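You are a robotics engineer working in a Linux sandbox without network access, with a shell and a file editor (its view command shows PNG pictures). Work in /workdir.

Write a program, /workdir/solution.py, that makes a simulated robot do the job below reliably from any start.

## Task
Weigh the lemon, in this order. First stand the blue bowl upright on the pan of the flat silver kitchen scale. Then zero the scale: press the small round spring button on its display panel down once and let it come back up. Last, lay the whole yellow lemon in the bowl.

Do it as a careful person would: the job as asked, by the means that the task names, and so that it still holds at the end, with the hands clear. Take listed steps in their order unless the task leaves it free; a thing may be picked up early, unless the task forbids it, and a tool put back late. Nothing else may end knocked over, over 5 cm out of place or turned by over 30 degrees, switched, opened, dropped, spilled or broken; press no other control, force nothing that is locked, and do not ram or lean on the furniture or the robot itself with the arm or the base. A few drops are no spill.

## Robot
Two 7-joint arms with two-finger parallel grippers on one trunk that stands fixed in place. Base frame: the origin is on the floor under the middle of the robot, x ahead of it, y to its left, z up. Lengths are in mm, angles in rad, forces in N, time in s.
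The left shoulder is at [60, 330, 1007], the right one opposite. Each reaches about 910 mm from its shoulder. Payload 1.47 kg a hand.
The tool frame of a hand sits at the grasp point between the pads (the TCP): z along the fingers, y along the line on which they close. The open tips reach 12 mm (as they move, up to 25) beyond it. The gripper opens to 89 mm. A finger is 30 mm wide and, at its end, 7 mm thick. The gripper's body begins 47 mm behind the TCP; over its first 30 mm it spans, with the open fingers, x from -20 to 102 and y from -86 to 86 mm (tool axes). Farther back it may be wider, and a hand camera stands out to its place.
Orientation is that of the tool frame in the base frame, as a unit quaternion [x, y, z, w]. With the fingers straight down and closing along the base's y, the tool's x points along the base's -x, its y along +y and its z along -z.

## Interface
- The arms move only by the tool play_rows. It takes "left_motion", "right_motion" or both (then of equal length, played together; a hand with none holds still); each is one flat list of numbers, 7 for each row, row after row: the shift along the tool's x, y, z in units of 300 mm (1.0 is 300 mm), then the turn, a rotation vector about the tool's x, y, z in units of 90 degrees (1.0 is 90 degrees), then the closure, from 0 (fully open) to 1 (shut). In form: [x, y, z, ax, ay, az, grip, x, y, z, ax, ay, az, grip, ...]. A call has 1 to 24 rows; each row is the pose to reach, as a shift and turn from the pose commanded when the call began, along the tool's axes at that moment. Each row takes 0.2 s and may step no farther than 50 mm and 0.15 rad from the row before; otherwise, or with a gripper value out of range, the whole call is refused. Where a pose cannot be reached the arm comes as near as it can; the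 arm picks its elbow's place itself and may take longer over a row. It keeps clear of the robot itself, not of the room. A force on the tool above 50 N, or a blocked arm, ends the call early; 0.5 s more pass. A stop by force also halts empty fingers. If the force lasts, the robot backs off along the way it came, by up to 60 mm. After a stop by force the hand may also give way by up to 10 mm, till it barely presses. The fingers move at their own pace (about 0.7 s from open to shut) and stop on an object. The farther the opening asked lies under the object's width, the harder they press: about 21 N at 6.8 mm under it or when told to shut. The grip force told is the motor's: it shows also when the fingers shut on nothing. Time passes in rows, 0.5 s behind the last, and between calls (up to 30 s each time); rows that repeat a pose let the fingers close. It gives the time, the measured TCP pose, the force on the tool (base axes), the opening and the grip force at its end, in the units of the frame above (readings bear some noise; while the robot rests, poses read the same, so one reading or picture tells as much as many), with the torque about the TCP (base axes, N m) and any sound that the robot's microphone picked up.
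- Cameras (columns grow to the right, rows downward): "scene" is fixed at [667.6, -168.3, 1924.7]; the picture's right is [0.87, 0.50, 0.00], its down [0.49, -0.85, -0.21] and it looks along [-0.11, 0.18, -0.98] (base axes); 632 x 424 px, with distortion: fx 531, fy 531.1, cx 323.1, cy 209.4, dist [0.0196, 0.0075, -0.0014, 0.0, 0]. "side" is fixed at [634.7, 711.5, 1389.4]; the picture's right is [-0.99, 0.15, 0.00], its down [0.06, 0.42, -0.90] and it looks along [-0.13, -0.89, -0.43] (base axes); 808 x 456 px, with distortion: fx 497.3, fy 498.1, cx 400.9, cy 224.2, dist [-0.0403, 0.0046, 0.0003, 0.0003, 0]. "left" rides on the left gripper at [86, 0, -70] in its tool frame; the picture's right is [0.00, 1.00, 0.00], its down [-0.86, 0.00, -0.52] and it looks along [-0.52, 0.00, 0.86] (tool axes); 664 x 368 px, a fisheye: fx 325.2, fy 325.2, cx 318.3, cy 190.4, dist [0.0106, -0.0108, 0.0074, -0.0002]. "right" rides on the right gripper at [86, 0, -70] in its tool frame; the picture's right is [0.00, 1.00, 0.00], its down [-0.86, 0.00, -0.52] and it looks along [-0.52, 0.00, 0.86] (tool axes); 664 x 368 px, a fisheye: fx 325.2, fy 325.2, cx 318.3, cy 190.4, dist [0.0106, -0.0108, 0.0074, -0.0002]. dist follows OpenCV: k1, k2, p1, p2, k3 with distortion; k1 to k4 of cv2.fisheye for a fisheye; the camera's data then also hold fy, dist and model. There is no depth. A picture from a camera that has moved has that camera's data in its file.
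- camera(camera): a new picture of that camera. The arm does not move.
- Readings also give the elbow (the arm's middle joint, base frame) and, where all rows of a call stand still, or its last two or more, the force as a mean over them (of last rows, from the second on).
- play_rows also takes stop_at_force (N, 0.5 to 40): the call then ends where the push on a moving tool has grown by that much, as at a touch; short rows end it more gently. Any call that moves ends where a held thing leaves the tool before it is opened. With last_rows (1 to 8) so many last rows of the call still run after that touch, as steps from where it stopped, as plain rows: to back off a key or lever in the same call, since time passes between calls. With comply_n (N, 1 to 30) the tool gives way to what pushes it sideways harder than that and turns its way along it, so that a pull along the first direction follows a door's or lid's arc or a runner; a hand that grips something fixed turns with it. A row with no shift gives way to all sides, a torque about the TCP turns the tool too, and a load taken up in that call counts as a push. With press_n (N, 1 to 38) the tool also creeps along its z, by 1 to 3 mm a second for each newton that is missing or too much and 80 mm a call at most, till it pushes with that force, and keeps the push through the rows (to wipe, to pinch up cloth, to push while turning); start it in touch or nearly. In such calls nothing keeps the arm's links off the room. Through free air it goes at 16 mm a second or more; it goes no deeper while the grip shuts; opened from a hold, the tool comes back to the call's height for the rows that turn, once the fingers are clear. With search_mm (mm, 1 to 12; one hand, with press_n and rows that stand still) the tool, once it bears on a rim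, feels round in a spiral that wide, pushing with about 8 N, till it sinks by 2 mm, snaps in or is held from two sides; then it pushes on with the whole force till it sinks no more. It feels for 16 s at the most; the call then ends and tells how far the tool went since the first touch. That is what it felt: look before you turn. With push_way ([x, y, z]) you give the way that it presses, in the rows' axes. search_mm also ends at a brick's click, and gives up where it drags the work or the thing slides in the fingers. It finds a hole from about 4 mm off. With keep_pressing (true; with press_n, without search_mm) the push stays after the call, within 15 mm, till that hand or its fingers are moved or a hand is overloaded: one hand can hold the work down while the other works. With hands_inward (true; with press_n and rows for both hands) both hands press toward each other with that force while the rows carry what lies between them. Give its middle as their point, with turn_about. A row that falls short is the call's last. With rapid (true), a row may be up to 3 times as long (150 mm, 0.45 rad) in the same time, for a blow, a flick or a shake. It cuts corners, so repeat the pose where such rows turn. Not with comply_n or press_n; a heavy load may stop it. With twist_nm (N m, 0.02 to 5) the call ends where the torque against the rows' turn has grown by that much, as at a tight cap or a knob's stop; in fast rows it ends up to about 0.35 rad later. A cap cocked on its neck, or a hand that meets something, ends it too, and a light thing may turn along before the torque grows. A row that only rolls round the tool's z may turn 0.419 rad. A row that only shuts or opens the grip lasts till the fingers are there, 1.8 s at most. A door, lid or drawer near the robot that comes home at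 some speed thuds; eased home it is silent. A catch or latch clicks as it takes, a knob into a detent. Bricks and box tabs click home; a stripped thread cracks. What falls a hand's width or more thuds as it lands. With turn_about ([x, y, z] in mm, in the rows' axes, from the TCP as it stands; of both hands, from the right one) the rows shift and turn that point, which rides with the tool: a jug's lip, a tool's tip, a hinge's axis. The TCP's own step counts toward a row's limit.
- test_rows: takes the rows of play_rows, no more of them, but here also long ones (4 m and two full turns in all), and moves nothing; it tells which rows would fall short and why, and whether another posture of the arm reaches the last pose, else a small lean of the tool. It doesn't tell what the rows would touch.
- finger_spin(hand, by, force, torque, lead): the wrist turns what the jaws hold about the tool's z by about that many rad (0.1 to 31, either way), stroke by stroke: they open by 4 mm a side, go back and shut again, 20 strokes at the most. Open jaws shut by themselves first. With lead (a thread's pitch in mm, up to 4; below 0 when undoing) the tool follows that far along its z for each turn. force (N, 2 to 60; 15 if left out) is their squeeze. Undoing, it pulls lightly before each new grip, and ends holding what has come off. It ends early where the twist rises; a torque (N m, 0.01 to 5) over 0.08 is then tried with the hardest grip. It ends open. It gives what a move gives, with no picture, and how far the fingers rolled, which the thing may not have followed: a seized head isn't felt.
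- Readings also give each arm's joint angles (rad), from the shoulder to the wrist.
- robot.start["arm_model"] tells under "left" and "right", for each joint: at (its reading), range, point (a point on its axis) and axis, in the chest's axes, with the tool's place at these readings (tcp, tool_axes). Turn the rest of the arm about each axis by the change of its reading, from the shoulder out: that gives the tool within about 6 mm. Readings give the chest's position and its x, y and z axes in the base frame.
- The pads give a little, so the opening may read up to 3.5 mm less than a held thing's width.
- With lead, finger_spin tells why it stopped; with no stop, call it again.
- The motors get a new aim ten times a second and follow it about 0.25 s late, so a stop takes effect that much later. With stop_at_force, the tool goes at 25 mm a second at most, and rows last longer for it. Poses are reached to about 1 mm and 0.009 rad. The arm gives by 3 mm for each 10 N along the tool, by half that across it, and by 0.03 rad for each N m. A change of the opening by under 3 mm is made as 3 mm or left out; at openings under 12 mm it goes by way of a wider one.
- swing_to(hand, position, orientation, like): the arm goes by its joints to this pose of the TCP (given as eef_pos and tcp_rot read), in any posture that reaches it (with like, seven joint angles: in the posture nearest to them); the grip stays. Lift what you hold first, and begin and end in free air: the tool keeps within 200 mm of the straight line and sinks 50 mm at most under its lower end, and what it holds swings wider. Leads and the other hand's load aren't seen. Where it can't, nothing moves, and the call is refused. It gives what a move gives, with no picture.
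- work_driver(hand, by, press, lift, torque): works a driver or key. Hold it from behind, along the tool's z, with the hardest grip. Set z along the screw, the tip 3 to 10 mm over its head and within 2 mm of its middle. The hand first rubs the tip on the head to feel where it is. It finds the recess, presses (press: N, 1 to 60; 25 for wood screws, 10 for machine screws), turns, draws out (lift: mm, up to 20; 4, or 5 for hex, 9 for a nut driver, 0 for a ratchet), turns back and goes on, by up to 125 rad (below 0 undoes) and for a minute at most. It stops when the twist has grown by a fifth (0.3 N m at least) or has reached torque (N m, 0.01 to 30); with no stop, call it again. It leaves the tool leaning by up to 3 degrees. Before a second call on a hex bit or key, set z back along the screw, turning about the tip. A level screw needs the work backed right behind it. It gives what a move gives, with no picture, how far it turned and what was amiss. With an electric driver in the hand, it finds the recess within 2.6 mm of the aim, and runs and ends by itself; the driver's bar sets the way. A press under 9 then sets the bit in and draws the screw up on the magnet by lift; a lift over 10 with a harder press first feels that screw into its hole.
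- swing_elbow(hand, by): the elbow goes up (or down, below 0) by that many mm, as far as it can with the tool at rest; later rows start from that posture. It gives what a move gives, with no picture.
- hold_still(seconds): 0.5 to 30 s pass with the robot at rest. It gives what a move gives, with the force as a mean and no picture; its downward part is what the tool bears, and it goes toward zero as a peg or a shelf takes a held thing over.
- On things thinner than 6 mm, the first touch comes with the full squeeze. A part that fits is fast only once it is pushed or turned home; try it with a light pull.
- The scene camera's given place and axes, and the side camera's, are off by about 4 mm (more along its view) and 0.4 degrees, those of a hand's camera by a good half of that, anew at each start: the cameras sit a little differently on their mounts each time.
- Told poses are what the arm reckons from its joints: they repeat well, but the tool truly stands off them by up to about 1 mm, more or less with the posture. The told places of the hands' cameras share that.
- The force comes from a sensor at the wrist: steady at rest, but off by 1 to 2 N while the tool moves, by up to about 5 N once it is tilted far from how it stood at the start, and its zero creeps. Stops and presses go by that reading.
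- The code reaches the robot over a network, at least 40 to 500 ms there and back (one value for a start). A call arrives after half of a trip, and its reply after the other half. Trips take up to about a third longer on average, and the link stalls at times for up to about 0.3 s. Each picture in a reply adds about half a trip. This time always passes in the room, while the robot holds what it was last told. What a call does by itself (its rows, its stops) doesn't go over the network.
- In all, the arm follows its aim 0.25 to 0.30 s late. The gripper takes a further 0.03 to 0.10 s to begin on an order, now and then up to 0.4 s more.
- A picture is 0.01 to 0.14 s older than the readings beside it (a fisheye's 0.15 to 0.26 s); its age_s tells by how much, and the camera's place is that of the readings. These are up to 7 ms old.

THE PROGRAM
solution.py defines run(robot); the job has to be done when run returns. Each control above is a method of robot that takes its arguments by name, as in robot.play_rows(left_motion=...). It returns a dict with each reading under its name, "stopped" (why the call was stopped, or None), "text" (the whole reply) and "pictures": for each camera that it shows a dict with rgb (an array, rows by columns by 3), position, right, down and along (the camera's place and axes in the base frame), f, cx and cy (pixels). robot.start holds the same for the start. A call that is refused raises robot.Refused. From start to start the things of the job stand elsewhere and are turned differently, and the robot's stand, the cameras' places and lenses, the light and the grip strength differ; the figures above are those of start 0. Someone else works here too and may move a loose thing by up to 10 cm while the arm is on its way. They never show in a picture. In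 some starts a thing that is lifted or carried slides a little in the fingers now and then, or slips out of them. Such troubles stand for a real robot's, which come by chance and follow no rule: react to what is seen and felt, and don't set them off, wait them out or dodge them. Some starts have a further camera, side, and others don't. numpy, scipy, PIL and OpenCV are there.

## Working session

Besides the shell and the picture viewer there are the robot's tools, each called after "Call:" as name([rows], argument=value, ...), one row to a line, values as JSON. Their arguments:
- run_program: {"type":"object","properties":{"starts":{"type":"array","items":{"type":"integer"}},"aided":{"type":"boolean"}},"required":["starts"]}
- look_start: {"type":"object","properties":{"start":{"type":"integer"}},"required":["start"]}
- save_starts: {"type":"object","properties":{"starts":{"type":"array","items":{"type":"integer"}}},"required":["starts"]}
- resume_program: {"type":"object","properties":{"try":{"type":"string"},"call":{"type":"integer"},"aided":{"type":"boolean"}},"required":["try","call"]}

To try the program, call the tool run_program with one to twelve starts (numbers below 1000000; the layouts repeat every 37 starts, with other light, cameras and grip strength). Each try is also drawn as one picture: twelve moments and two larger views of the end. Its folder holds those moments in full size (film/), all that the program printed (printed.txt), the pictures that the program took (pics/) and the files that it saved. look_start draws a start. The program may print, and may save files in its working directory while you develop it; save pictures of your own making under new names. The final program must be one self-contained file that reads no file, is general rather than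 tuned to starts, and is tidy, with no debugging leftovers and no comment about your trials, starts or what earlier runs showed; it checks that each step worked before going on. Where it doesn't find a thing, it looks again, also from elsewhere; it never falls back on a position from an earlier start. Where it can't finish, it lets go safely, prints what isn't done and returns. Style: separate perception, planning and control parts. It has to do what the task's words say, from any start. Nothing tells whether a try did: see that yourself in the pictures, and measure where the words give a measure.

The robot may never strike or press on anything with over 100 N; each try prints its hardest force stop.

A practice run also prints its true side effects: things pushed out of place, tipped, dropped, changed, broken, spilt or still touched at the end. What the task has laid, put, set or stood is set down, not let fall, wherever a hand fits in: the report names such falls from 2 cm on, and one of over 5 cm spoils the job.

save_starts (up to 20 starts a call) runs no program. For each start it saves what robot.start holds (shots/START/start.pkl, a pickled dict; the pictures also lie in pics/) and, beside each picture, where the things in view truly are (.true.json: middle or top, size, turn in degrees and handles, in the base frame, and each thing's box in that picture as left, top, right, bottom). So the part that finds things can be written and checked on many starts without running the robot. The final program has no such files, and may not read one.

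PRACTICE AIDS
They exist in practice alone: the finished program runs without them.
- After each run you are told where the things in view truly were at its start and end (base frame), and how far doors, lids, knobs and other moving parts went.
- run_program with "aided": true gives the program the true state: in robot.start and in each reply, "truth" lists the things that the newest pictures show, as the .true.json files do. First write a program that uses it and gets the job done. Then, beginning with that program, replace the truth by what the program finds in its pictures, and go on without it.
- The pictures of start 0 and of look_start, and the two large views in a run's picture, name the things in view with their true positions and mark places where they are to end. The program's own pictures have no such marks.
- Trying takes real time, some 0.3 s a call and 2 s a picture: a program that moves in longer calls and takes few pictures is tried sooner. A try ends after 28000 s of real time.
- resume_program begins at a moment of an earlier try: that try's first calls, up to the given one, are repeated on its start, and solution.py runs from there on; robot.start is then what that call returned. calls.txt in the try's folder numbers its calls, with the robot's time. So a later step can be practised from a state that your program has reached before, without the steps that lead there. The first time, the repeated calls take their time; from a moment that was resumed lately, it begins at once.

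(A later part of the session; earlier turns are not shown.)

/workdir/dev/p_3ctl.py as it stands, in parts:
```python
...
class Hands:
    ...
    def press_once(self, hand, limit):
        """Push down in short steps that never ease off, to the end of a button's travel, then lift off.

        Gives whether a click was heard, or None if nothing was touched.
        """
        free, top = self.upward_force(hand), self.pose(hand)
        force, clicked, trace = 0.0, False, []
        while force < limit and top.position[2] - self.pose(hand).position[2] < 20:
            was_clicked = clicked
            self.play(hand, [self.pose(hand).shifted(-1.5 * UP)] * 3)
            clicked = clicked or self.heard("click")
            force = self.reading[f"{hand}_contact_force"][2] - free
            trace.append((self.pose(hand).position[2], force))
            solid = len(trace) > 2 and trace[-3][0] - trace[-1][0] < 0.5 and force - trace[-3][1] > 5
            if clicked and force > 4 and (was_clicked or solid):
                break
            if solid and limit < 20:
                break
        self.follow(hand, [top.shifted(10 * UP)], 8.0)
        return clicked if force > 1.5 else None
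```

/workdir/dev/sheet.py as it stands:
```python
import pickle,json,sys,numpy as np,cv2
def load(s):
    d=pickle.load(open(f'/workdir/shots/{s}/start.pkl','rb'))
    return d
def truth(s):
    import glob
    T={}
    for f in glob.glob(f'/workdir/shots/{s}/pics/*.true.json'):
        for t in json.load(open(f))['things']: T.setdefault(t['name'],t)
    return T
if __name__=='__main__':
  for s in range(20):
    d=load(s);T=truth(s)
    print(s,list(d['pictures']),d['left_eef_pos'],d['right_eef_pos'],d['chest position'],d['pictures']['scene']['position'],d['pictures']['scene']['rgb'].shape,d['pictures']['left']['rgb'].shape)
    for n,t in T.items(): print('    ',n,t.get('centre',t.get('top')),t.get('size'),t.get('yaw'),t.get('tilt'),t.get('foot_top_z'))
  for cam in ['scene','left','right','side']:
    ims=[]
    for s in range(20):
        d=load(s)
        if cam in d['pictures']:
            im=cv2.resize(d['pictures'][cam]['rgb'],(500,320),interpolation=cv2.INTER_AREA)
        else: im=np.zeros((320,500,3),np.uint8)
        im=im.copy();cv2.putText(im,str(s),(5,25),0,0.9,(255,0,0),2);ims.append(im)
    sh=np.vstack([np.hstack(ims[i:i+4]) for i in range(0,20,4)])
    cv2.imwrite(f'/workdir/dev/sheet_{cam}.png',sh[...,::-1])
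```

```bash
cd /workdir && cat dev/p_4job.py dev/p_9dbg.py dev/build.sh; cat runs/003_start0/printed.txt | cut -c1-170
```

```text
# ======================================================================================
# The job
# ======================================================================================

class Unfinished(Exception):
    """The job cannot go on."""


class Job:
    LOOK_HEIGHT = {"bowl": 230.0, "lemon": 210.0, "scale": 300.0}
    HELD_OPENING = {"bowl": (2.0, 28.0), "lemon": (42.0, 82.0)}
    TRIES = 14

    def __init__(self, robot):
        self.start_views = [View(picture) for picture in robot.start["pictures"].values()]
        measured = measure_worktop(self.start_views)
        differs = measured is not None and abs(measured - STANDARD_WORKTOP) > 25
        self.world = World(measured if differs else STANDARD_WORKTOP)
        self.planner = Planner(robot.start, self.world)
        self.hands = Hands(robot, self.planner)
        self.holding = None                 # the hand and the name of what it holds
        self.zeroed = False
        self.presses = 0

    # ---- looking ----------------------------------------------------------------------

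    def detect(self, name, view, near, reach):
        """Look for a thing in a picture and note it in the world if it is there."""
        world = self.world
        if name == "scale":
            found = find_scale(view, near, reach, world.worktop + SCALE_HEIGHT)
        elif name == "bowl":
            found = find_bowl(view, near, reach, world.worktop + BOWL_HEIGHT + np.array([0, SCALE_HEIGHT]))
        else:
            found = find_lemon(view, world.support_height)
        if found is not None:
            setattr(world, name, found)
        return found

    def look_down(self, hand, point, height):
        """A picture of the point from the hand's camera above it; None if the hand can't get there."""
        pose = self.planner.look_pose(hand, point, height)
        if pose is None or not self.hands.travel(hand, pose):
            return None
        if self.hands.opening(hand) < FULL_OPENING - 5:
            self.hands.set_opening(hand, FULL_OPENING)
        return self.hands.picture(hand)

    def search(self, name, last_seen):
        """Look for a thing with the hands' cameras: where it was last, then all over the worktop."""
        world = self.world
        places = [at_height(heading(way) * reach, world.worktop)
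                  for reach in (620, 820) for way in np.radians([0, 25, -25, 50, -50])]
        for place in ([] if last_seen is None else [at_height(last_seen, world.worktop)]) + places:
            view = self.look_down(self.planner.nearer_hand(place), place, 360)
            if view is not None and self.detect(name, view, place, 300) is not None:
                return
        raise Unfinished(f"the {name} is nowhere to be seen")

    def survey(self):
        """Find all three things anew, with the arms out of the way."""
        world = self.world
        self.hands.rest(*HANDS)
        view = self.hands.picture("scene")
        last_seen = {"scale": world.scale and world.scale.pan, "bowl": world.bowl and world.bowl.rim,
                     "lemon": world.lemon and world.lemon.centre}
        world.scale = world.bowl = world.lemon = None
        for name in last_seen:
            if self.detect(name, view, np.array([600.0, 50.0, world.worktop]), 650) is None:
                self.search(name, last_seen[name])
            elif name == "bowl":
                self.stand_bowl(view)
        world.map_from(view)

    def stand_bowl(self, view):
        """A far picture doesn't tell the bowl's height: take it from what the bowl stands on."""
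        world = self.world
        base = world.scale.pan[2] if world.scale.covers(world.bowl.rim) else world.worktop
        world.bowl = Bowl(view.along_to(unit(world.bowl.rim - view.position), base + BOWL_HEIGHT), UP)

    def inspect_scale(self, hand):
        """A close look at the scale and the bowl on it; gives the picture, or None if the scale isn't there."""
        point = self.world.scale.place((-40, -10))
        view = self.look_down(hand, point, self.LOOK_HEIGHT["scale"])
        if view is None or self.detect("scale", view, point, 150) is None:
            return None
        return view

    def bowl_on_pan(self, tolerance):
        bowl, pan = self.world.bowl, self.world.scale.pan
        return level_distance(bowl.foot, pan) < tolerance and abs(bowl.foot[2] - pan[2]) < 11 and bowl.tilt < 0.12

    def check_scale(self, hand):
        """Look closely at the scale; gives the picture if the bowl is seen standing well on the pan."""
        view = self.inspect_scale(hand)
        if view is None or self.detect("bowl", view, self.world.scale.pan, 150) is None:
            return None
        return view if self.bowl_on_pan(28 if self.zeroed else 16) else None

    # ---- taking a thing somewhere -----------------------------------------------------

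    def goal_of(self, name):
        world = self.world
        return world.scale.pan if name == "bowl" else world.bowl.foot + UP * BOWL_FLOOR

    def plan(self, name, present=None):
        plan = self.planner.next_transfer(getattr(self.world, name), self.goal_of(name), present)
        if plan is None:
            raise Unfinished(f"no arm can take the {name} to its place")
        return plan

    def look_again(self, name, hand):
        """How the thing's place differs from the one known, in a picture from where the hand is; or None."""
        before = getattr(self.world, name)
        seen = self.detect(name, self.hands.picture(hand), before.foot, 140)
        if seen is None:
            return None
        if name == "lemon":
            seen.long_way = before.long_way
        return seen.foot - before.foot

    def reach_for(self, name):
        """Bring the open fingers round the thing, looking on the way; gives the plan, or None."""
        world, hands = self.world, self.hands
        plan = self.plan(name)
        if name == "bowl" and world.scale.covers(plan.goal) and self.inspect_scale(plan.hand) is None:
            return None
        for _ in range(4):
            place = getattr(world, name).foot + UP * (BOWL_HEIGHT if name == "bowl" else LEMON_RADIUS)
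            view = self.look_down(plan.hand, place, self.LOOK_HEIGHT[name])
            if view is None or self.detect(name, view, place, 140) is None:
                return None
            plan = self.plan(name, (plan.hand, plan.grasp))
            hand = plan.hand
            if not hands.travel(hand, plan.grasp.backed(LOOK_BACK)):
                return None
            hands.set_opening(hand, BOWL_OPENING if name == "bowl" else FULL_OPENING)
            for back in (55.0, 0.0):
                shift = self.look_again(name, hand)
                trace("look", name, shift)
                if shift is None or np.linalg.norm(shift) > 12:
                    break
                plan.grasp = plan.grasp.shifted(shift)
                guard = {} if back else {"stop_at_force": 6.0}
                if not hands.follow(hand, [plan.grasp.backed(back)], 20.0 if back else 5.0, **guard):
                    break
            else:
                return plan
            hands.follow(hand, [plan.grasp.backed(LOOK_BACK)], 20.0)
        return None

    def holds(self, hand, name):
        low, high = self.HELD_OPENING[name]
        return low < self.hands.opening(hand) < high

    def move_held(self, name, before):
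        """Note that the held thing has come along with the hand since that pose, and see how it now sits."""
        world, hand = self.world, self.holding[0]
        now = self.hands.pose(hand)
        if name == "lemon":
            world.lemon = Lemon(now.place(before.local(world.lemon.centre)), world.lemon.long_way)
            return
        world.bowl = Bowl(now.place(before.local(world.bowl.rim)), now.axes @ before.axes.T @ world.bowl.axis)
        seen, support = fit_rim(self.hands.picture(hand), world.bowl)
        trace("held", seen.rim - world.bowl.rim, np.degrees(seen.tilt), support)
        if support > 0.55:
            world.bowl = seen

    def release_pose(self, name, plan):
        """The planned release, corrected for how the thing sits in the fingers."""
        thing, here = getattr(self.world, name), self.hands.pose(plan.hand)
        axes = plan.release.axes
        if name == "bowl":
            upright = tilt_onto(axes @ here.axes.T @ thing.axis).T @ axes
            level = Pose(plan.goal - upright @ here.local(thing.foot) + UP * 30, upright)
            if thing.tilt > 0.04 and np.isfinite(self.planner.arms[plan.hand].solve([level])[1][0]):
                axes = upright
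            return Pose(plan.goal - axes @ here.local(thing.foot), axes)
        return Pose(plan.goal + UP * LEMON_RADIUS - axes @ here.local(thing.centre), axes)

    def carry(self, name, plan):
        """Lift the held thing and take it to just over its goal; False if that fails."""
        hands, hand = self.hands, plan.hand
        before = hands.pose(hand)
        if not (hands.follow(hand, [before.shifted(UP * (CARRY_GAP + 5))], 10.0) and self.holds(hand, name)):
            return False
        self.move_held(name, before)
        before = hands.pose(hand)
        path = self.planner.carry_path(hand, before, self.release_pose(name, plan), getattr(self.world, name))
        if path is None:
            return False
        arrived = hands.follow(hand, path, 25.0)
        self.move_held(name, before)
        if not (arrived and self.holds(hand, name)):
            return False
        before = hands.pose(hand)
        release = self.release_pose(name, plan)
        arrived = hands.follow(hand, [Pose(at_height(release.position, before.position[2]), release.axes),
                                      release.shifted(UP * CARRY_GAP)], 15.0)
        self.move_held(name, before)
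        return arrived and self.holds(hand, name)

    def set_down(self):
        """Lower what is held until it is borne, open the fingers and draw the hand back."""
        hands, (hand, name) = self.hands, self.holding
        if self.holds(hand, name):
            foot = getattr(self.world, name).foot
            base = self.world.worktop if name == "bowl" else self.world.support_height(foot)
            borne = hands.lower_until_borne(hand, hands.pose(hand).position[2] - (foot[2] - base) - 12)
            trace("borne", borne)
        if self.holds(hand, name):
            hands.set_opening(hand, BOWL_OPENING if name == "bowl" else hands.opening(hand) + 12)
        self.holding = None
        hands.follow(hand, [hands.pose(hand).backed(80)], 15.0)

    def bring(self, name):
        """One go at taking the thing to its goal, or toward it; gives the hand if it was set down there."""
        plan = self.reach_for(name)
        if plan is None:
            print(f"The {name} was not where it had been seen; looking again.")
            return None
        trace("plan", plan.hand, plan.cost, plan.goal)
        self.hands.set_opening(plan.hand, 0)
        if not self.holds(plan.hand, name):
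            print(f"The fingers missed the {name}; trying again.")
            self.hands.set_opening(plan.hand, BOWL_OPENING if name == "bowl" else FULL_OPENING)
            self.hands.follow(plan.hand, [plan.grasp.backed(LOOK_BACK)], 15.0)
            return None
        self.holding = (plan.hand, name)
        arrived = self.carry(name, plan)
        if not self.holds(plan.hand, name):
            print(f"The {name} slipped out of the fingers; looking for it.")
        self.set_down()
        return plan.hand if arrived and self.world.scale.covers(plan.goal) else None

    # ---- zeroing ----------------------------------------------------------------------

    def zero_scale(self, view):
        """Press the button once, given a close picture of the scale, and read the display."""
        world, hands = self.world, self.hands
        button = locate_button(view, world.scale)
        button = world.scale.button if button is None else button
        found = self.planner.press_pose(button)
        if found is None:
            raise Unfinished("no arm reaches the scale's button")
        hand, pose = found
        if not hands.travel(hand, pose.backed(75)):
            return
        hands.set_opening(hand, 0)
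        view = hands.picture(hand)
        seen = self.detect("scale", view, button, 120) and locate_button(view, world.scale)
        trace("button", button, seen)
        if seen is not None:
            if level_distance(seen, button) > 10:
                return
            pose = pose.shifted(at_height(seen - button, 0))
        if not hands.follow(hand, [pose.backed(25), pose.shifted(UP * 7)], 12.0):
            return
        self.presses += 1
        clicked = hands.press_once(hand, 14.0 if self.presses == 1 else 38.0)
        hands.follow(hand, [pose.backed(75)], 20.0)
        view = self.inspect_scale(hand)
        loaded = view and display_shows_load(view, world.scale)
        trace("pressed", clicked, loaded)
        self.zeroed = bool(clicked) if loaded is None else not loaded
        if not self.zeroed and self.presses >= 3:
            raise Unfinished("the scale's button does not zero it")

    # ---- the whole --------------------------------------------------------------------

    def step(self):
        """Do what comes next, going by what is seen; gives whether all is done. Ends with the world known."""
        world = self.world
        view = self.check_scale(self.planner.nearer_hand(world.scale.pan)) if self.bowl_on_pan(45) else None
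        if view is None:
            if self.bring("bowl") is None:
                self.survey()
            else:
                world.bowl = Bowl(world.scale.pan + UP * BOWL_HEIGHT, UP)
        elif not self.zeroed:
            self.zero_scale(view)
        else:
            seen = self.detect("lemon", view, world.bowl.rim, 150)
            if seen is not None and world.in_bowl(seen.centre):
                trace("final", display_shows_load(view, world.scale))
                return True
            if world.in_bowl(world.lemon.centre) or self.bring("lemon") is None:
                self.survey()
        return False

    def do(self):
        self.survey()
        for _ in range(self.TRIES):
            if self.step():
                return
        raise Unfinished("too many tries went wrong")

    def steps_left(self):
        world = self.world
        placed = world.scale is not None and world.bowl is not None and self.bowl_on_pan(45)
        return [step for step, done in (("standing the bowl on the scale", placed), ("zeroing the scale", self.zeroed),
                                        ("laying the lemon in the bowl", False)) if not done]


def run(robot):
    job = Job(robot)
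    try:
        job.do()
        print("Done: the bowl stands on the zeroed scale with the lemon in it.")
    except (Unfinished, robot.Refused) as trouble:
        print(f"Not done: {', '.join(job.steps_left())} ({trouble}).")
        if job.holding is not None:
            job.set_down()
    job.hands.rest(*HANDS)


# DEV ONLY
def trace(*a):
    np.set_printoptions(precision=1, suppress=True)
    print("  #", *[round(float(x), 2) if isinstance(x, (float, np.floating)) else x for x in a])


_run = run


class Spy:
    def __init__(s, r):
        s.r = r; s.start = r.start; s.Refused = r.Refused

    def __getattr__(s, n):
        def f(**k):
            try:
                o = getattr(s.r, n)(**k)
            except s.r.Refused as e:
                print("  ! refused", n, e); raise
            if n in ("play_rows", "swing_to"):
                h = k.get("hand") or ("left" if "left_motion" in k else "right")
                extra = [l for l in o["text"].splitlines() if not l.startswith(("left", "right", "chest", "t:", "truth"))]
                print(f"  . {o['t']} {n[:5]} {h[0]} {o[h+'_eef_pos']} F{o[h+'_contact_force']} o{o[h+'_opening']}", *[e[:110] for e in extra])
            return o
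        return f


def run(robot):
    _run(Spy(robot))
#!/bin/sh
cd /workdir; cat dev/p_[0-9]*.py > ${1:-solution.py}
  . 2.3 swing l [269.3, 428.8, 1255.2] F[0.3, 0.1, -0.1] o88.9
  . 4.9 swing r [269.7, -428.8, 1254.7] F[0.0, 0.5, -0.7] o88.9
  . 10.6 swing r [524.9, 77.2, 1149.5] F[0.2, -0.1, -0.1] o88.9
  . 11.8 play_ r [524.5, 76.7, 1129.4] F[-0.1, 0.1, -0.3] o88.9
  . 15.2 swing r [738.8, -79.6, 1150.1] F[-0.3, -0.5, -0.3] o88.9
  . 17.4 play_ r [759.5, -75.0, 1106.3] F[0.0, -0.1, 0.0] o88.9
  . 20.6 play_ r [740.6, -81.9, 1150.4] F[0.0, 0.3, -0.6] o88.9
  . 23.2 swing r [682.2, -95.8, 1149.7] F[0.1, 0.4, -0.5] o88.9
  . 24.6 play_ r [701.2, -88.4, 1080.2] F[0.0, 0.1, -0.3] o88.9
  . 26.2 play_ r [701.3, -88.5, 1080.2] F[-0.1, 0.2, -0.5] o44.1
  # look bowl [ 1.8 -0.6  0.1]
  . 29.3 play_ r [722.9, -85.0, 1028.4] F[-0.1, 0.1, -0.2] o44.1
  # look bowl None
  . 32.4 play_ r [703.5, -89.2, 1080.2] F[-0.6, 0.4, -0.6] o44.1
  . 34.0 play_ r [665.5, -103.0, 1149.4] F[-0.4, -0.3, -0.6] o44.1
  . 36.6 swing r [748.9, -81.0, 1149.6] F[-0.4, -0.3, -0.5] o44.1
  . 38.0 play_ r [767.6, -75.7, 1107.0] F[0.0, -0.1, 0.1] o44.1
  . 39.6 play_ r [767.5, -75.8, 1106.6] F[-0.1, 0.0, 0.0] o88.9
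  . 43.1 play_ r [748.3, -82.8, 1149.9] F[-1.0, -0.2, -0.3] o88.9
  . 45.8 swing r [646.4, -50.4, 1150.1] F[-0.5, -0.1, -0.2] o88.9
  . 47.2 play_ r [682.0, -34.1, 1083.3] F[-0.5, 0.1, -0.3] o88.9
  . 48.8 play_ r [681.9, -34.2, 1083.7] F[-0.6, 0.2, -0.3] o43.7
  # look bowl [ 4.1 -2.1 -0.6]
  . 52.0 play_ r [703.7, -30.3, 1032.6] F[-0.2, 0.0, -0.2] o43.7
  # look bowl [-0.9 -0.5  0.9]
  . 56.8 play_ r [720.4, -24.9, 980.8] F[-0.3, 0.1, -0.2] o43.7
  # plan right -0.09 [599.8 113.1 933. ]
  . 59.2 play_ r [719.9, -25.4, 980.4] F[-0.5, -0.1, -0.3] o12.9
  . 60.9 play_ r [719.8, -25.4, 1005.6] F[-0.1, 0.2, -4.4] o12.9
  # held [4.3 2.5 3.8] 0.67 0.72
  . 65.7 play_ r [540.8, 61.4, 1011.6] F[-0.2, 0.5, -3.6] o12.9
  # held [ 0.1 -0.4  0.4] 1.8 0.56
  . 68.2 play_ r [541.4, 62.7, 1012.5] F[0.1, 0.2, -3.8] o12.9
  # held [-0.5 -0.4  0.2] 1.59 0.57
  . 73.5 play_ r [541.4, 62.6, 995.4] F[-0.4, 0.6, -2.3] o12.9 stopped in row 12 (right hand): the force on the tool changed by as much as was asked; the commanded pose n
  . 74.5 play_ r [541.3, 62.5, 995.3] F[-0.8, 0.4, -0.8] o12.9
  # borne True
  . 77.0 play_ r [540.7, 62.5, 993.8] F[0.0, 0.3, -0.3] o44.5
  . 79.2 play_ r [520.3, 45.0, 1069.5] F[-0.3, 0.3, -0.6] o44.5
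  . 80.8 play_ r [520.2, 44.9, 1149.5] F[-0.4, 0.0, -0.5] o44.5
  . 83.5 swing r [271.2, -428.4, 1254.4] F[-0.7, 0.7, -0.2] o44.5
  . 87.2 swing l [525.5, 118.5, 1150.1] F[-0.1, 0.3, 0.2] o88.9
  . 88.3 play_ l [525.2, 118.4, 1128.7] F[0.0, 0.0, 0.0] o88.9
  . 92.8 swing l [497.8, 59.9, 1149.3] F[0.1, 0.0, -0.2] o88.9
  . 94.4 play_ l [497.7, 59.7, 1035.6] F[-0.2, 0.2, 0.1] o88.9
  . 96.2 play_ l [497.8, 59.7, 1035.5] F[-0.1, 0.0, -0.1] o0.0
  # button [497.7  60.1 935.5] [500.   53.5 935.5]
  . 99.7 play_ l [500.1, 53.5, 966.3] F[-0.2, 0.2, 0.1] o0.0
  . 102.0 play_ l [500.1, 53.6, 964.2] F[-0.1, 0.2, 0.1] o0.0
  . 103.2 play_ l [500.0, 53.4, 963.1] F[0.1, 0.1, 0.0] o0.0
  . 104.4 play_ l [499.9, 53.5, 961.2] F[0.1, 0.1, 0.2] o0.0
  . 105.6 play_ l [499.9, 53.4, 960.2] F[0.1, 0.1, 0.1] o0.0
  . 106.8 play_ l [500.2, 53.4, 959.4] F[-0.1, 0.2, 1.4] o0.0
  . 108.0 play_ l [500.2, 53.2, 958.2] F[-0.2, 0.4, 2.3] o0.0 heard: click
  . 109.2 play_ l [500.2, 53.2, 958.0] F[-0.8, 0.7, 3.9] o0.0
  . 110.5 play_ l [500.2, 53.2, 958.0] F[-1.5, 1.5, 5.7] o0.0
  . 112.1 play_ l [499.7, 54.0, 972.4] F[-0.1, 0.1, 0.0] o0.0
  . 113.9 play_ l [500.2, 53.5, 1034.4] F[-0.1, 0.3, -0.2] o0.0
  . 115.5 play_ l [499.9, 52.6, 1150.0] F[0.1, 0.1, -0.2] o0.0
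  . 118.3 swing l [529.4, 114.6, 1150.1] F[0.0, 0.4, -0.4] o0.0
  . 119.5 play_ l [529.6, 114.1, 1128.4] F[0.0, 0.3, -0.1] o0.0
  . 121.5 play_ l [529.7, 114.1, 1129.0] F[0.1, 0.3, -0.3] o88.5
  # pressed True False
  . 124.0 play_ l [527.1, 120.3, 1128.4] F[0.6, 0.2, 0.1] o88.5
  . 128.7 swing l [269.5, 429.0, 1255.2] F[0.1, 0.1, -0.4] o88.5
  . 132.1 swing r [525.3, -233.8, 1150.3] F[-0.1, -0.1, -0.1] o44.5
  . 133.7 play_ r [525.6, -234.0, 1050.5] F[-0.3, 0.3, -0.2] o44.5
  . 135.3 play_ r [525.5, -234.0, 1050.6] F[-0.3, 0.3, 0.1] o88.5
  . 138.9 play_ r [524.7, -234.1, 1150.0] F[-0.1, 0.7, -0.3] o88.5
  . 140.6 swing r [560.8, -232.9, 1150.7] F[-0.8, 0.1, -0.5] o88.5
  . 142.2 play_ r [561.5, -233.1, 1058.2] F[-0.4, 0.6, 0.1] o88.5
  . 143.4 play_ r [561.5, -233.2, 1058.5] F[-0.5, 0.7, 0.0] o88.5
  # look lemon [1.9 1.6 0. ]
  . 146.4 play_ r [562.4, -231.0, 1004.0] F[-0.6, 1.2, -0.4] o88.5
  # look lemon [1.1 0.7 0. ]
  . 150.8 play_ r [563.6, -230.8, 948.9] F[-0.3, 0.4, -0.4] o88.5
  # plan right 3.23 [601.4 118.9 941.8]
  . 152.4 play_ r [563.8, -231.1, 949.9] F[-0.9, 0.3, 2.1] o56.6
  . 154.0 play_ r [564.0, -230.8, 974.3] F[-0.8, 0.7, -1.3] o56.6
  . 158.5 play_ r [601.7, 116.7, 1061.0] F[-0.5, 0.4, -1.4] o56.6
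  . 160.5 play_ r [599.5, 117.3, 995.2] F[-0.9, 0.0, -1.0] o56.6
  . 164.7 play_ r [599.9, 117.7, 978.3] F[-0.3, 0.2, 0.0] o56.6 stopped in row 13 (right hand): the force on the tool changed by as much as was asked; the commanded pose 
  . 165.7 play_ r [599.0, 117.6, 978.5] F[0.5, 0.7, 1.9] o56.6
  # borne True
  . 168.2 play_ r [599.4, 117.6, 976.9] F[-0.4, 0.4, 0.0] o68.4
  . 170.4 play_ r [576.2, 97.9, 1051.3] F[-0.5, 0.0, -0.4] o68.8
  . 172.0 play_ r [561.1, 85.5, 1149.4] F[-0.3, -0.4, 0.6] o68.4
  . 174.0 swing r [269.8, -429.7, 1255.6] F[-0.4, 0.4, -0.5] o68.8
  . 176.1 swing l [526.9, 120.4, 1149.5] F[0.4, 0.4, -0.8] o88.5
  . 177.3 play_ l [526.9, 120.2, 1128.6] F[0.4, 0.1, -0.4] o88.5
  # final True
Done: the bowl stands on the zeroed scale with the lemon in it.
  . 181.0 swing l [269.1, 429.3, 1255.1] F[0.4, 0.2, -0.3] o88.5
```

View /workdir/runs/003_start0/film.png

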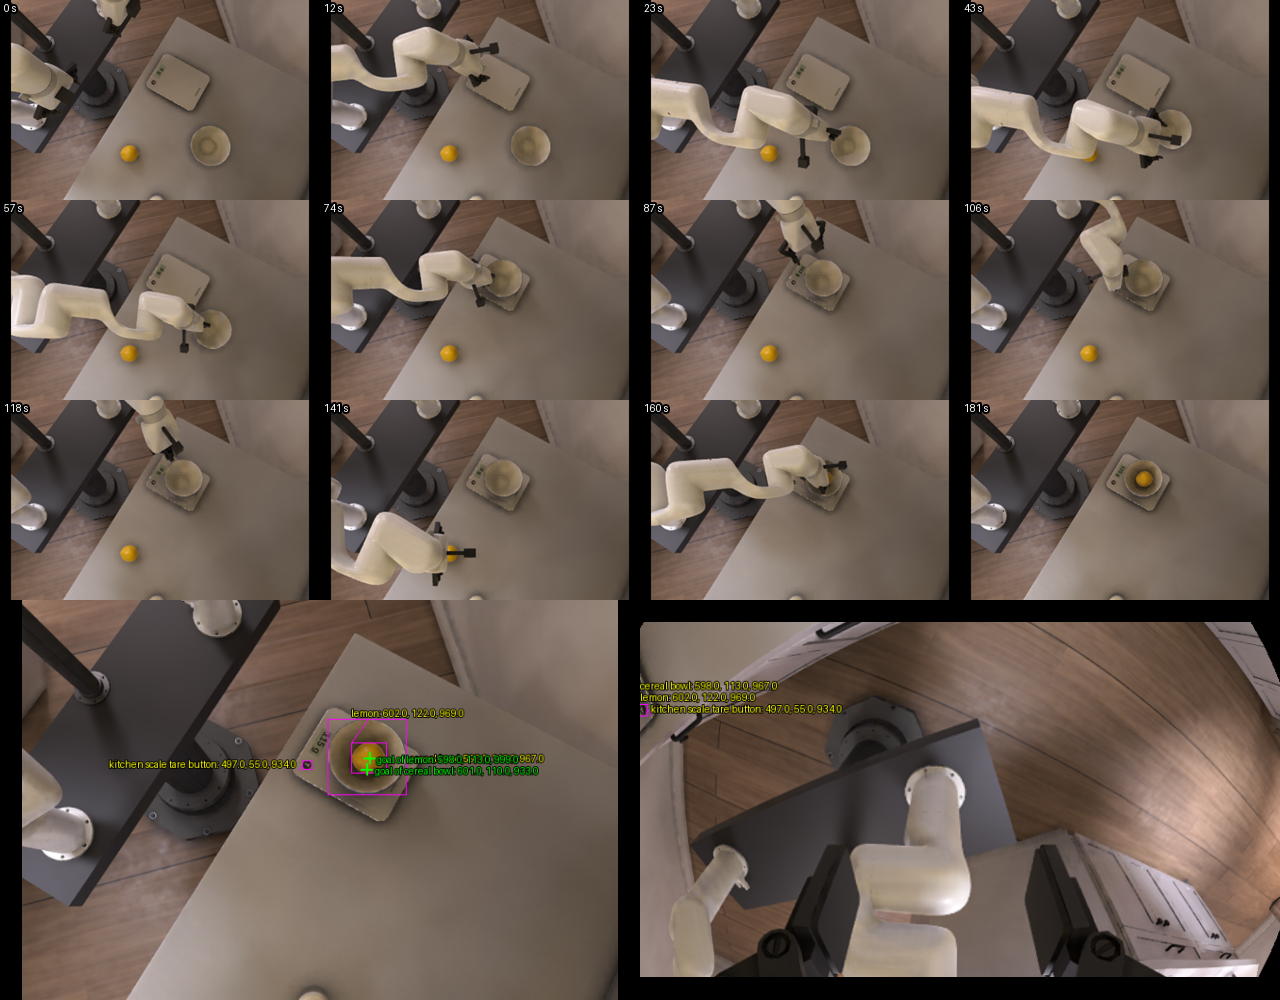

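```bash
cd /workdir && cat > dev/p_9dbg.py <<'E'


# DEV ONLY
_n = [0]


def _log(*a):
    with open("trace.txt", "a") as f:
        print(*a, file=f)


def trace(*a):
    np.set_printoptions(precision=1, suppress=True)
    _log("  #", *[round(float(x), 2) if isinstance(x, (float, np.floating)) else x for x in a])


_print = print


def print(*a, **k):
    _print(*a, **k)
    if "file" not in k:
        _log("PRINT", *a)


_run = run


class Spy:
    def __init__(s, r):
        s.r = r; s.start = r.start; s.Refused = r.Refused

    def __getattr__(s, n):
        def f(**k):
            try:
                o = getattr(s.r, n)(**k)
            except s.r.Refused as e:
                _log("  ! refused", n, e); raise
            _n[0] += 1
            if n in ("play_rows", "swing_to"):
                h = k.get("hand") or ("left" if "left_motion" in k else "right")
                extra = [l for l in o["text"].splitlines() if not l.startswith(("left", "right", "chest", "t:", "truth"))]
                _log(f"  . {_n[0]} {o['t']} {n[:5]} {h[0]} {o[h+'_eef_pos']} F{o[h+'_contact_force']} o{o[h+'_opening']}", *[e[:130] for e in extra])
            elif n == "camera":
                _log(f"  c {_n[0]} {k['camera']}")
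            return o
        return f


def run(robot):
    _run(Spy(robot))
E
sed -i 's/force, clicked, trace = 0.0, False, \[\]/force, clicked, felt = 0.0, False, []/; s/trace.append((self.pose/felt.append((self.pose/; s/solid = len(trace) > 2 and trace\[-3\]\[0\] - trace\[-1\]\[0\] < 0.5 and force - trace\[-3\]\[1\] > 5/solid = len(felt) > 2 and felt[-3][0] - felt[-1][0] < 0.5 and force - felt[-3][1] > 5/' dev/p_3ctl.py; grep -n "felt\|trace" dev/p_3ctl.py; sh dev/build.sh; ls runs/003_start0 runs/003_start0/pics; head -30 runs/003_start0/calls.txt | cut -c1-150; cat dev/mont.py dev/t2.py
```

```text
118:        force, clicked, felt = 0.0, False, []
124:            felt.append((self.pose(hand).position[2], force))
125:            solid = len(felt) > 2 and felt[-3][0] - felt[-1][0] < 0.5 and force - felt[-3][1] > 5
runs/003_start0:
calls.txt
film
film.png
pics
printed.txt
solution.py

runs/003_start0/pics:
000_left.json
000_left.png
000_right.json
000_right.png
000_scene.json
000_scene.png
000_side.json
000_side.png
005_scene.json
005_scene.png
010_right.json
010_right.png
015_right.json
015_right.png
022_right.json
022_right.png
026_right.json
026_right.png
034_right.json
034_right.png
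042_right.json
042_right.png
045_right.json
045_right.png
052_right.json
052_right.png
055_right.json
055_right.png
059_right.json
059_right.png
074_left.json
074_left.png
080_left.json
080_left.png
102_left.json
102_left.png
106_left.json
106_left.png
113_right.json
113_right.png
120_right.json
120_right.png
123_right.json
123_right.png
143_left.json
143_left.png
1 2.3 s swing_to
2 4.9 s swing_to
3 6.0 s hold_still
4 6.0 s camera
5 10.6 s swing_to
6 11.8 s play_rows
7 12.9 s hold_still
8 12.9 s camera
9 15.2 s swing_to
10 17.4 s play_rows
11 18.4 s hold_still
12 18.5 s camera
13 20.6 s play_rows
14 23.2 s swing_to
15 24.6 s play_rows
16 26.2 s play_rows
17 27.3 s hold_still
18 27.4 s camera
19 29.3 s play_rows
20 30.4 s hold_still
21 30.5 s camera
22 32.4 s play_rows
23 34.0 s play_rows
24 36.6 s swing_to
25 38.0 s play_rows
26 39.6 s play_rows
27 40.7 s hold_still
28 40.8 s camera
29 43.1 s play_rows
30 45.8 s swing_to
import sys,glob,cv2,numpy as np,os
run=sys.argv[1]; names=sys.argv[2].split(','); cols=int(sys.argv[3]) if len(sys.argv)>3 else 3; W=int(sys.argv[4]) if len(sys.argv)>4 else 600
fs=[]
for n in names: fs+=sorted(glob.glob(f'{run}/pics/*{n}*.png'))
ims=[]
for f in fs:
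    im=cv2.resize(cv2.imread(f),(W,int(W*0.56)),interpolation=cv2.INTER_AREA); cv2.putText(im,os.path.basename(f)[:-4],(5,18),0,0.6,(0,255,0),1); ims.append(im)
while len(ims)%cols: ims.append(ims[0]*0)
cv2.imwrite('/workdir/dev/z.png',np.vstack([np.hstack(ims[i:i+cols]) for i in range(0,len(ims),cols)]))
import sys,time,glob,os; sys.path.insert(0,'dev')
from sheet import *; import sol; from sol import *
np.set_printoptions(precision=1,suppress=True)
def pic(path):
    p=json.load(open(path+'.json')); p['rgb']=cv2.imread(path+'.png')[...,::-1].copy(); return View(p)
def show(v,b,H=330):
    ring=circle(90); out=ring@tilt_onto(b.axis).T
    e,sh=falling_edges(v,b.rim+out*BOWL_RADIUS,out,max(3,2*v.pixel_size(b.rim)),creaminess)
    uv,_=v.project(e); lo=np.maximum(uv.min(0)-8,0).astype(int); hi=(uv.max(0)+8).astype(int)
    im=v.rgb[lo[1]:hi[1],lo[0]:hi[0]].astype(np.uint8); k=H/max(im.shape[:2]); im=cv2.resize(im,None,fx=k,fy=k,interpolation=cv2.INTER_CUBIC)
    for p,s in zip(uv,sh): cv2.circle(im,tuple(np.rint((p-lo+.5)*k-.5).astype(int).tolist()),1,(0,255,0) if s>0.05 else (255,0,0),-1)
    return np.pad(im,((0,H+2-im.shape[0]),(0,H+2-im.shape[1]),(0,0)))
if __name__=='__main__':
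    ims=[]
    for s in [1,2,8,15]:
        v=View(load(s)['pictures']['scene']); ims.append(show(v,find_bowl(v,np.array([600,0,915.]),600,[983])))
    for f in sorted(glob.glob('runs/002_start0/pics/0*t.png')):
        v=pic(f[:-4]); near=v.along_to(v.axes[2],950)
        b=find_bowl(v,near,250,[983,1001]); sc=find_scale(v,near,300,933); l=find_lemon(v,lambda p:915)
        fr=b and fit_rim(v,b)
        print(os.path.basename(f),b and (b.rim,round(fit_rim(v,b)[1],2),blue_share(v,b),'free',fr[0].rim,round(np.degrees(fr[0].tilt),1),round(fr[1],2)),sc and (sc.pan,round(fit_scale(v,sc)[1],2),round(display_heading(v,sc.button)[1],3),locate_button(v,sc),display_shows_load(v,sc)),l and (l.centre,round(np.degrees(l.long_way))))
        if b and os.path.basename(f)[:3] in('005','011','036','042'): ims.append(show(v,fr[0]))
    while len(ims)%4: ims.append(ims[0]*0)
    cv2.imwrite('dev/z.png',np.vstack([np.hstack(ims[i:i+4]) for i in range(0,len(ims),4)])[...,::-1])
```

Call:
run_program(starts=[1,2,3,4,5,6])

```text
start 1: the program ran to its end; ended at 209 s after 130 calls; force stops 0; side effects: none; picture: runs/004_start1/film.png
truly, at the start (base frame, mm): cereal bowl middle [617.0, -360.0, 949.0], turned -131.0 degrees; kitchen scale pan top [661.0, 159.0, 933.0], turned -90.0 degrees; kitchen scale tare button middle [557.0, 104.0, 934.0], slid to -0.0 (shut 0.0, open 2.0); lemon middle [731.0, -116.0, 941.0], turned 118.0 degrees; kitchen scale middle [643.0, 159.0, 924.0], turned -90.0 degrees
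truly, at the end (base frame, mm): cereal bowl middle [671.0, 154.0, 967.0], turned -78.0 degrees; kitchen scale pan top [661.0, 159.0, 933.0], turned -90.0 degrees; kitchen scale tare button middle [557.0, 104.0, 934.0], slid to -0.0 (shut 0.0, open 2.0); lemon middle [669.0, 161.0, 967.0], turned 113.0 degrees
truly, parts that move: kitchen scale tare button slides from 0 (shut) to 2 (open) mm: -0 at the start, -0 to 2 on the way, -0 at the end; dial turns from 0 (shut) to 355 (open) degrees: 0 at the start, 0 to 0 on the way, 0 at the end; baking drawer slides from 0 (shut) to 400 (open) mm: 0 at the start, 0 to 0 on the way, 0 at the end; pantry drawer slides from 0 (shut) to 400 (open) mm: 0 at the start, 0 to 0 on the way, 0 at the end
Done: the bowl stands on the zeroed scale with the lemon in it.

start 2: the program ran to its end; ended at 516 s after 365 calls; force stops 0; side effects: none; picture: runs/004_start2/film.png
truly, at the start (base frame, mm): cereal bowl middle [786.0, -351.0, 949.0], turned 122.0 degrees; kitchen scale pan top [791.0, 159.0, 933.0], turned -90.0 degrees; kitchen scale tare button middle [687.0, 104.0, 934.0], slid to -0.0 (shut 0.0, open 2.0); lemon middle [783.0, -123.0, 941.0], turned 109.0 degrees
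truly, at the end (base frame, mm): cereal bowl middle [798.0, 155.0, 967.0], turned 152.0 degrees; kitchen scale pan top [791.0, 159.0, 933.0], turned -90.0 degrees; kitchen scale tare button middle [687.0, 104.0, 934.0], slid to -0.0 (shut 0.0, open 2.0); lemon middle [796.0, 155.0, 967.0], turned 116.0 degrees
truly, parts that move: kitchen scale tare button slides from 0 (shut) to 2 (open) mm: -0 at the start, -0 to 2 on the way, -0 at the end; dial turns from 0 (shut) to 355 (open) degrees: 0 at the start, 0 to 0 on the way, 0 at the end; pantry drawer slides from 0 (shut) to 400 (open) mm: 0 at the start, 0 to 0 on the way, 0 at the end; baking drawer slides from 0 (shut) to 400 (open) mm: 0 at the start, 0 to 0 on the way, 0 at the end
The bowl slipped out of the fingers; looking for it.
The bowl slipped out of the fingers; looking for it.
The bowl was not where it had been seen; looking again.
The bowl was not where it had been seen; looking again.
The bowl was not where it had been seen; looking again.
The bowl was not where it had been seen; looking again.
The bowl was not where it had been seen; looking again.
The bowl was not where it had been seen; looking again.
The bowl was not where it had been seen; looking again.
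The bowl was not where it had been seen; looking again.
Not done: laying the lemon in the bowl (too many tries went wrong).

start 3: the program ran to its end; ended at 451 s after 310 calls; force stops 0; side effects: none; picture: runs/004_start3/film.png
truly, at the start (base frame, mm): cereal bowl middle [686.0, -222.0, 949.0], turned 151.0 degrees; kitchen scale pan top [661.0, 101.0, 933.0], turned -90.0 degrees; kitchen scale tare button middle [557.0, 46.0, 934.0], slid to -0.0 (shut 0.0, open 2.0); lemon middle [548.0, -55.0, 941.0], turned -124.0 degrees
truly, at the end (base frame, mm): cereal bowl middle [671.0, 96.0, 967.0], turned -167.0 degrees; kitchen scale pan top [661.0, 101.0, 933.0], turned -90.0 degrees; kitchen scale tare button middle [557.0, 46.0, 934.0], slid to -0.0 (shut 0.0, open 2.0); lemon middle [667.0, 93.0, 967.0], turned -83.0 degrees
truly, parts that move: kitchen scale tare button slides from 0 (shut) to 2 (open) mm: -0 at the start, -0 to 2 on the way, -0 at the end; baking drawer slides from 0 (shut) to 400 (open) mm: 0 at the start, 0 to 0 on the way, 0 at the end; dial turns from 0 (shut) to 355 (open) degrees: 0 at the start, 0 to 0 on the way, 0 at the end; pantry drawer slides from 0 (shut) to 400 (open) mm: 0 at the start, 0 to 0 on the way, 0 at the end
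The bowl was not where it had been seen; looking again.
The bowl was not where it had been seen; looking again.
The bowl was not where it had been seen; looking again.
The bowl was not where it had been seen; looking again.
The bowl was not where it had been seen; looking again.
The bowl was not where it had been seen; looking again.
The bowl was not where it had been seen; looking again.
The bowl was not where it had been seen; looking again.
The bowl was not where it had been seen; looking again.
The bowl was not where it had been seen; looking again.
The bowl was not where it had been seen; looking again.
Not done: laying the lemon in the bowl (too many tries went wrong).

start 4: the program ran to its end; ended at 152 s after 99 calls; force stops 0; side effects: none; picture: runs/004_start4/film.png
truly, at the start (base frame, mm): cereal bowl middle [736.0, -175.0, 949.0], turned -125.0 degrees; kitchen scale pan top [614.0, 53.0, 933.0], turned -90.0 degrees; kitchen scale tare button middle [510.0, -2.0, 934.0], slid to -0.0 (shut 0.0, open 2.0); lemon middle [502.0, -102.0, 941.0], turned -124.0 degrees; kitchen scale middle [596.0, 53.0, 924.0], turned -90.0 degrees
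truly, at the end (base frame, mm): cereal bowl middle [610.0, 55.0, 967.0], turned -98.0 degrees; kitchen scale pan top [614.0, 53.0, 933.0], turned -90.0 degrees; kitchen scale tare button middle [510.0, -2.0, 934.0], slid to -0.0 (shut 0.0, open 2.0); lemon middle [610.0, 52.0, 967.0], turned -73.0 degrees
truly, parts that move: kitchen scale tare button slides from 0 (shut) to 2 (open) mm: -0 at the start, -0 to 2 on the way, -0 at the end; baking drawer slides from 0 (shut) to 400 (open) mm: 0 at the start, 0 to 0 on the way, 0 at the end; dial turns from 0 (shut) to 355 (open) degrees: 0 at the start, 0 to 0 on the way, 0 at the end; pantry drawer slides from 0 (shut) to 400 (open) mm: 0 at the start, 0 to 0 on the way, 0 at the end
Done: the bowl stands on the zeroed scale with the lemon in it.

start 5: the program ran to its end; ended at 328 s after 227 calls; force stops 0; side effects: none; picture: runs/004_start5/film.png
truly, at the start (base frame, mm): cereal bowl middle [656.0, -168.0, 949.0], turned 40.0 degrees; kitchen scale pan top [734.0, 173.0, 933.0], turned -90.0 degrees; kitchen scale tare button middle [630.0, 118.0, 934.0], slid to -0.0 (shut 0.0, open 2.0); lemon middle [801.0, -46.0, 941.0], turned -107.0 degrees
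truly, at the end (base frame, mm): cereal bowl middle [731.0, 174.0, 967.0], turned 61.0 degrees; kitchen scale pan top [734.0, 173.0, 933.0], turned -90.0 degrees; kitchen scale tare button middle [630.0, 118.0, 934.0], slid to -0.0 (shut 0.0, open 2.0); lemon middle [724.0, 175.0, 968.0], turned -89.0 degrees
truly, parts that move: kitchen scale tare button slides from 0 (shut) to 2 (open) mm: -0 at the start, -0 to 2 on the way, -0 at the end; baking drawer slides from 0 (shut) to 400 (open) mm: 0 at the start, 0 to 0 on the way, 0 at the end; dial turns from 0 (shut) to 355 (open) degrees: 0 at the start, 0 to 0 on the way, 0 at the end; pantry drawer slides from 0 (shut) to 400 (open) mm: 0 at the start, 0 to 0 on the way, 0 at the end
The bowl was not where it had been seen; looking again.
The bowl was not where it had been seen; looking again.
The bowl was not where it had been seen; looking again.
The bowl was not where it had been seen; looking again.
The bowl was not where it had been seen; looking again.
The bowl was not where it had been seen; looking again.
The bowl was not where it had been seen; looking again.
The bowl was not where it had been seen; looking again.
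The bowl was not where it had been seen; looking again.
The bowl was not where it had been seen; looking again.
The bowl was not where it had been seen; looking again.
Not done: laying the lemon in the bowl (too many tries went wrong).

start 6: the program ran to its end; ended at 147 s after 97 calls; force stops 0; side effects: none; picture: runs/004_start6/film.png
truly, at the start (base frame, mm): cereal bowl middle [866.0, -237.0, 949.0], turned 115.0 degrees; kitchen scale pan top [647.0, 86.0, 933.0], turned -90.0 degrees; kitchen scale tare button middle [543.0, 31.0, 934.0], slid to -0.0 (shut 0.0, open 2.0); lemon middle [509.0, -99.0, 941.0], turned -110.0 degrees
truly, at the end (base frame, mm): cereal bowl middle [646.0, 86.0, 967.0], turned 136.0 degrees; kitchen scale pan top [647.0, 86.0, 933.0], turned -90.0 degrees; kitchen scale tare button middle [543.0, 31.0, 934.0], slid to -0.0 (shut 0.0, open 2.0); lemon middle [643.0, 89.0, 967.0], turned -83.0 degrees
truly, parts that move: kitchen scale tare button slides from 0 (shut) to 2 (open) mm: -0 at the start, -0 to 2 on the way, -0 at the end; baking drawer slides from 0 (shut) to 400 (open) mm: 0 at the start, 0 to 0 on the way, 0 at the end; dial turns from 0 (shut) to 355 (open) degrees: 0 at the start, 0 to 0 on the way, 0 at the end; pantry drawer slides from 0 (shut) to 400 (open) mm: 0 at the start, 0 to 0 on the way, 0 at the end
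Done: the bowl stands on the zeroed scale with the lemon in it.
```

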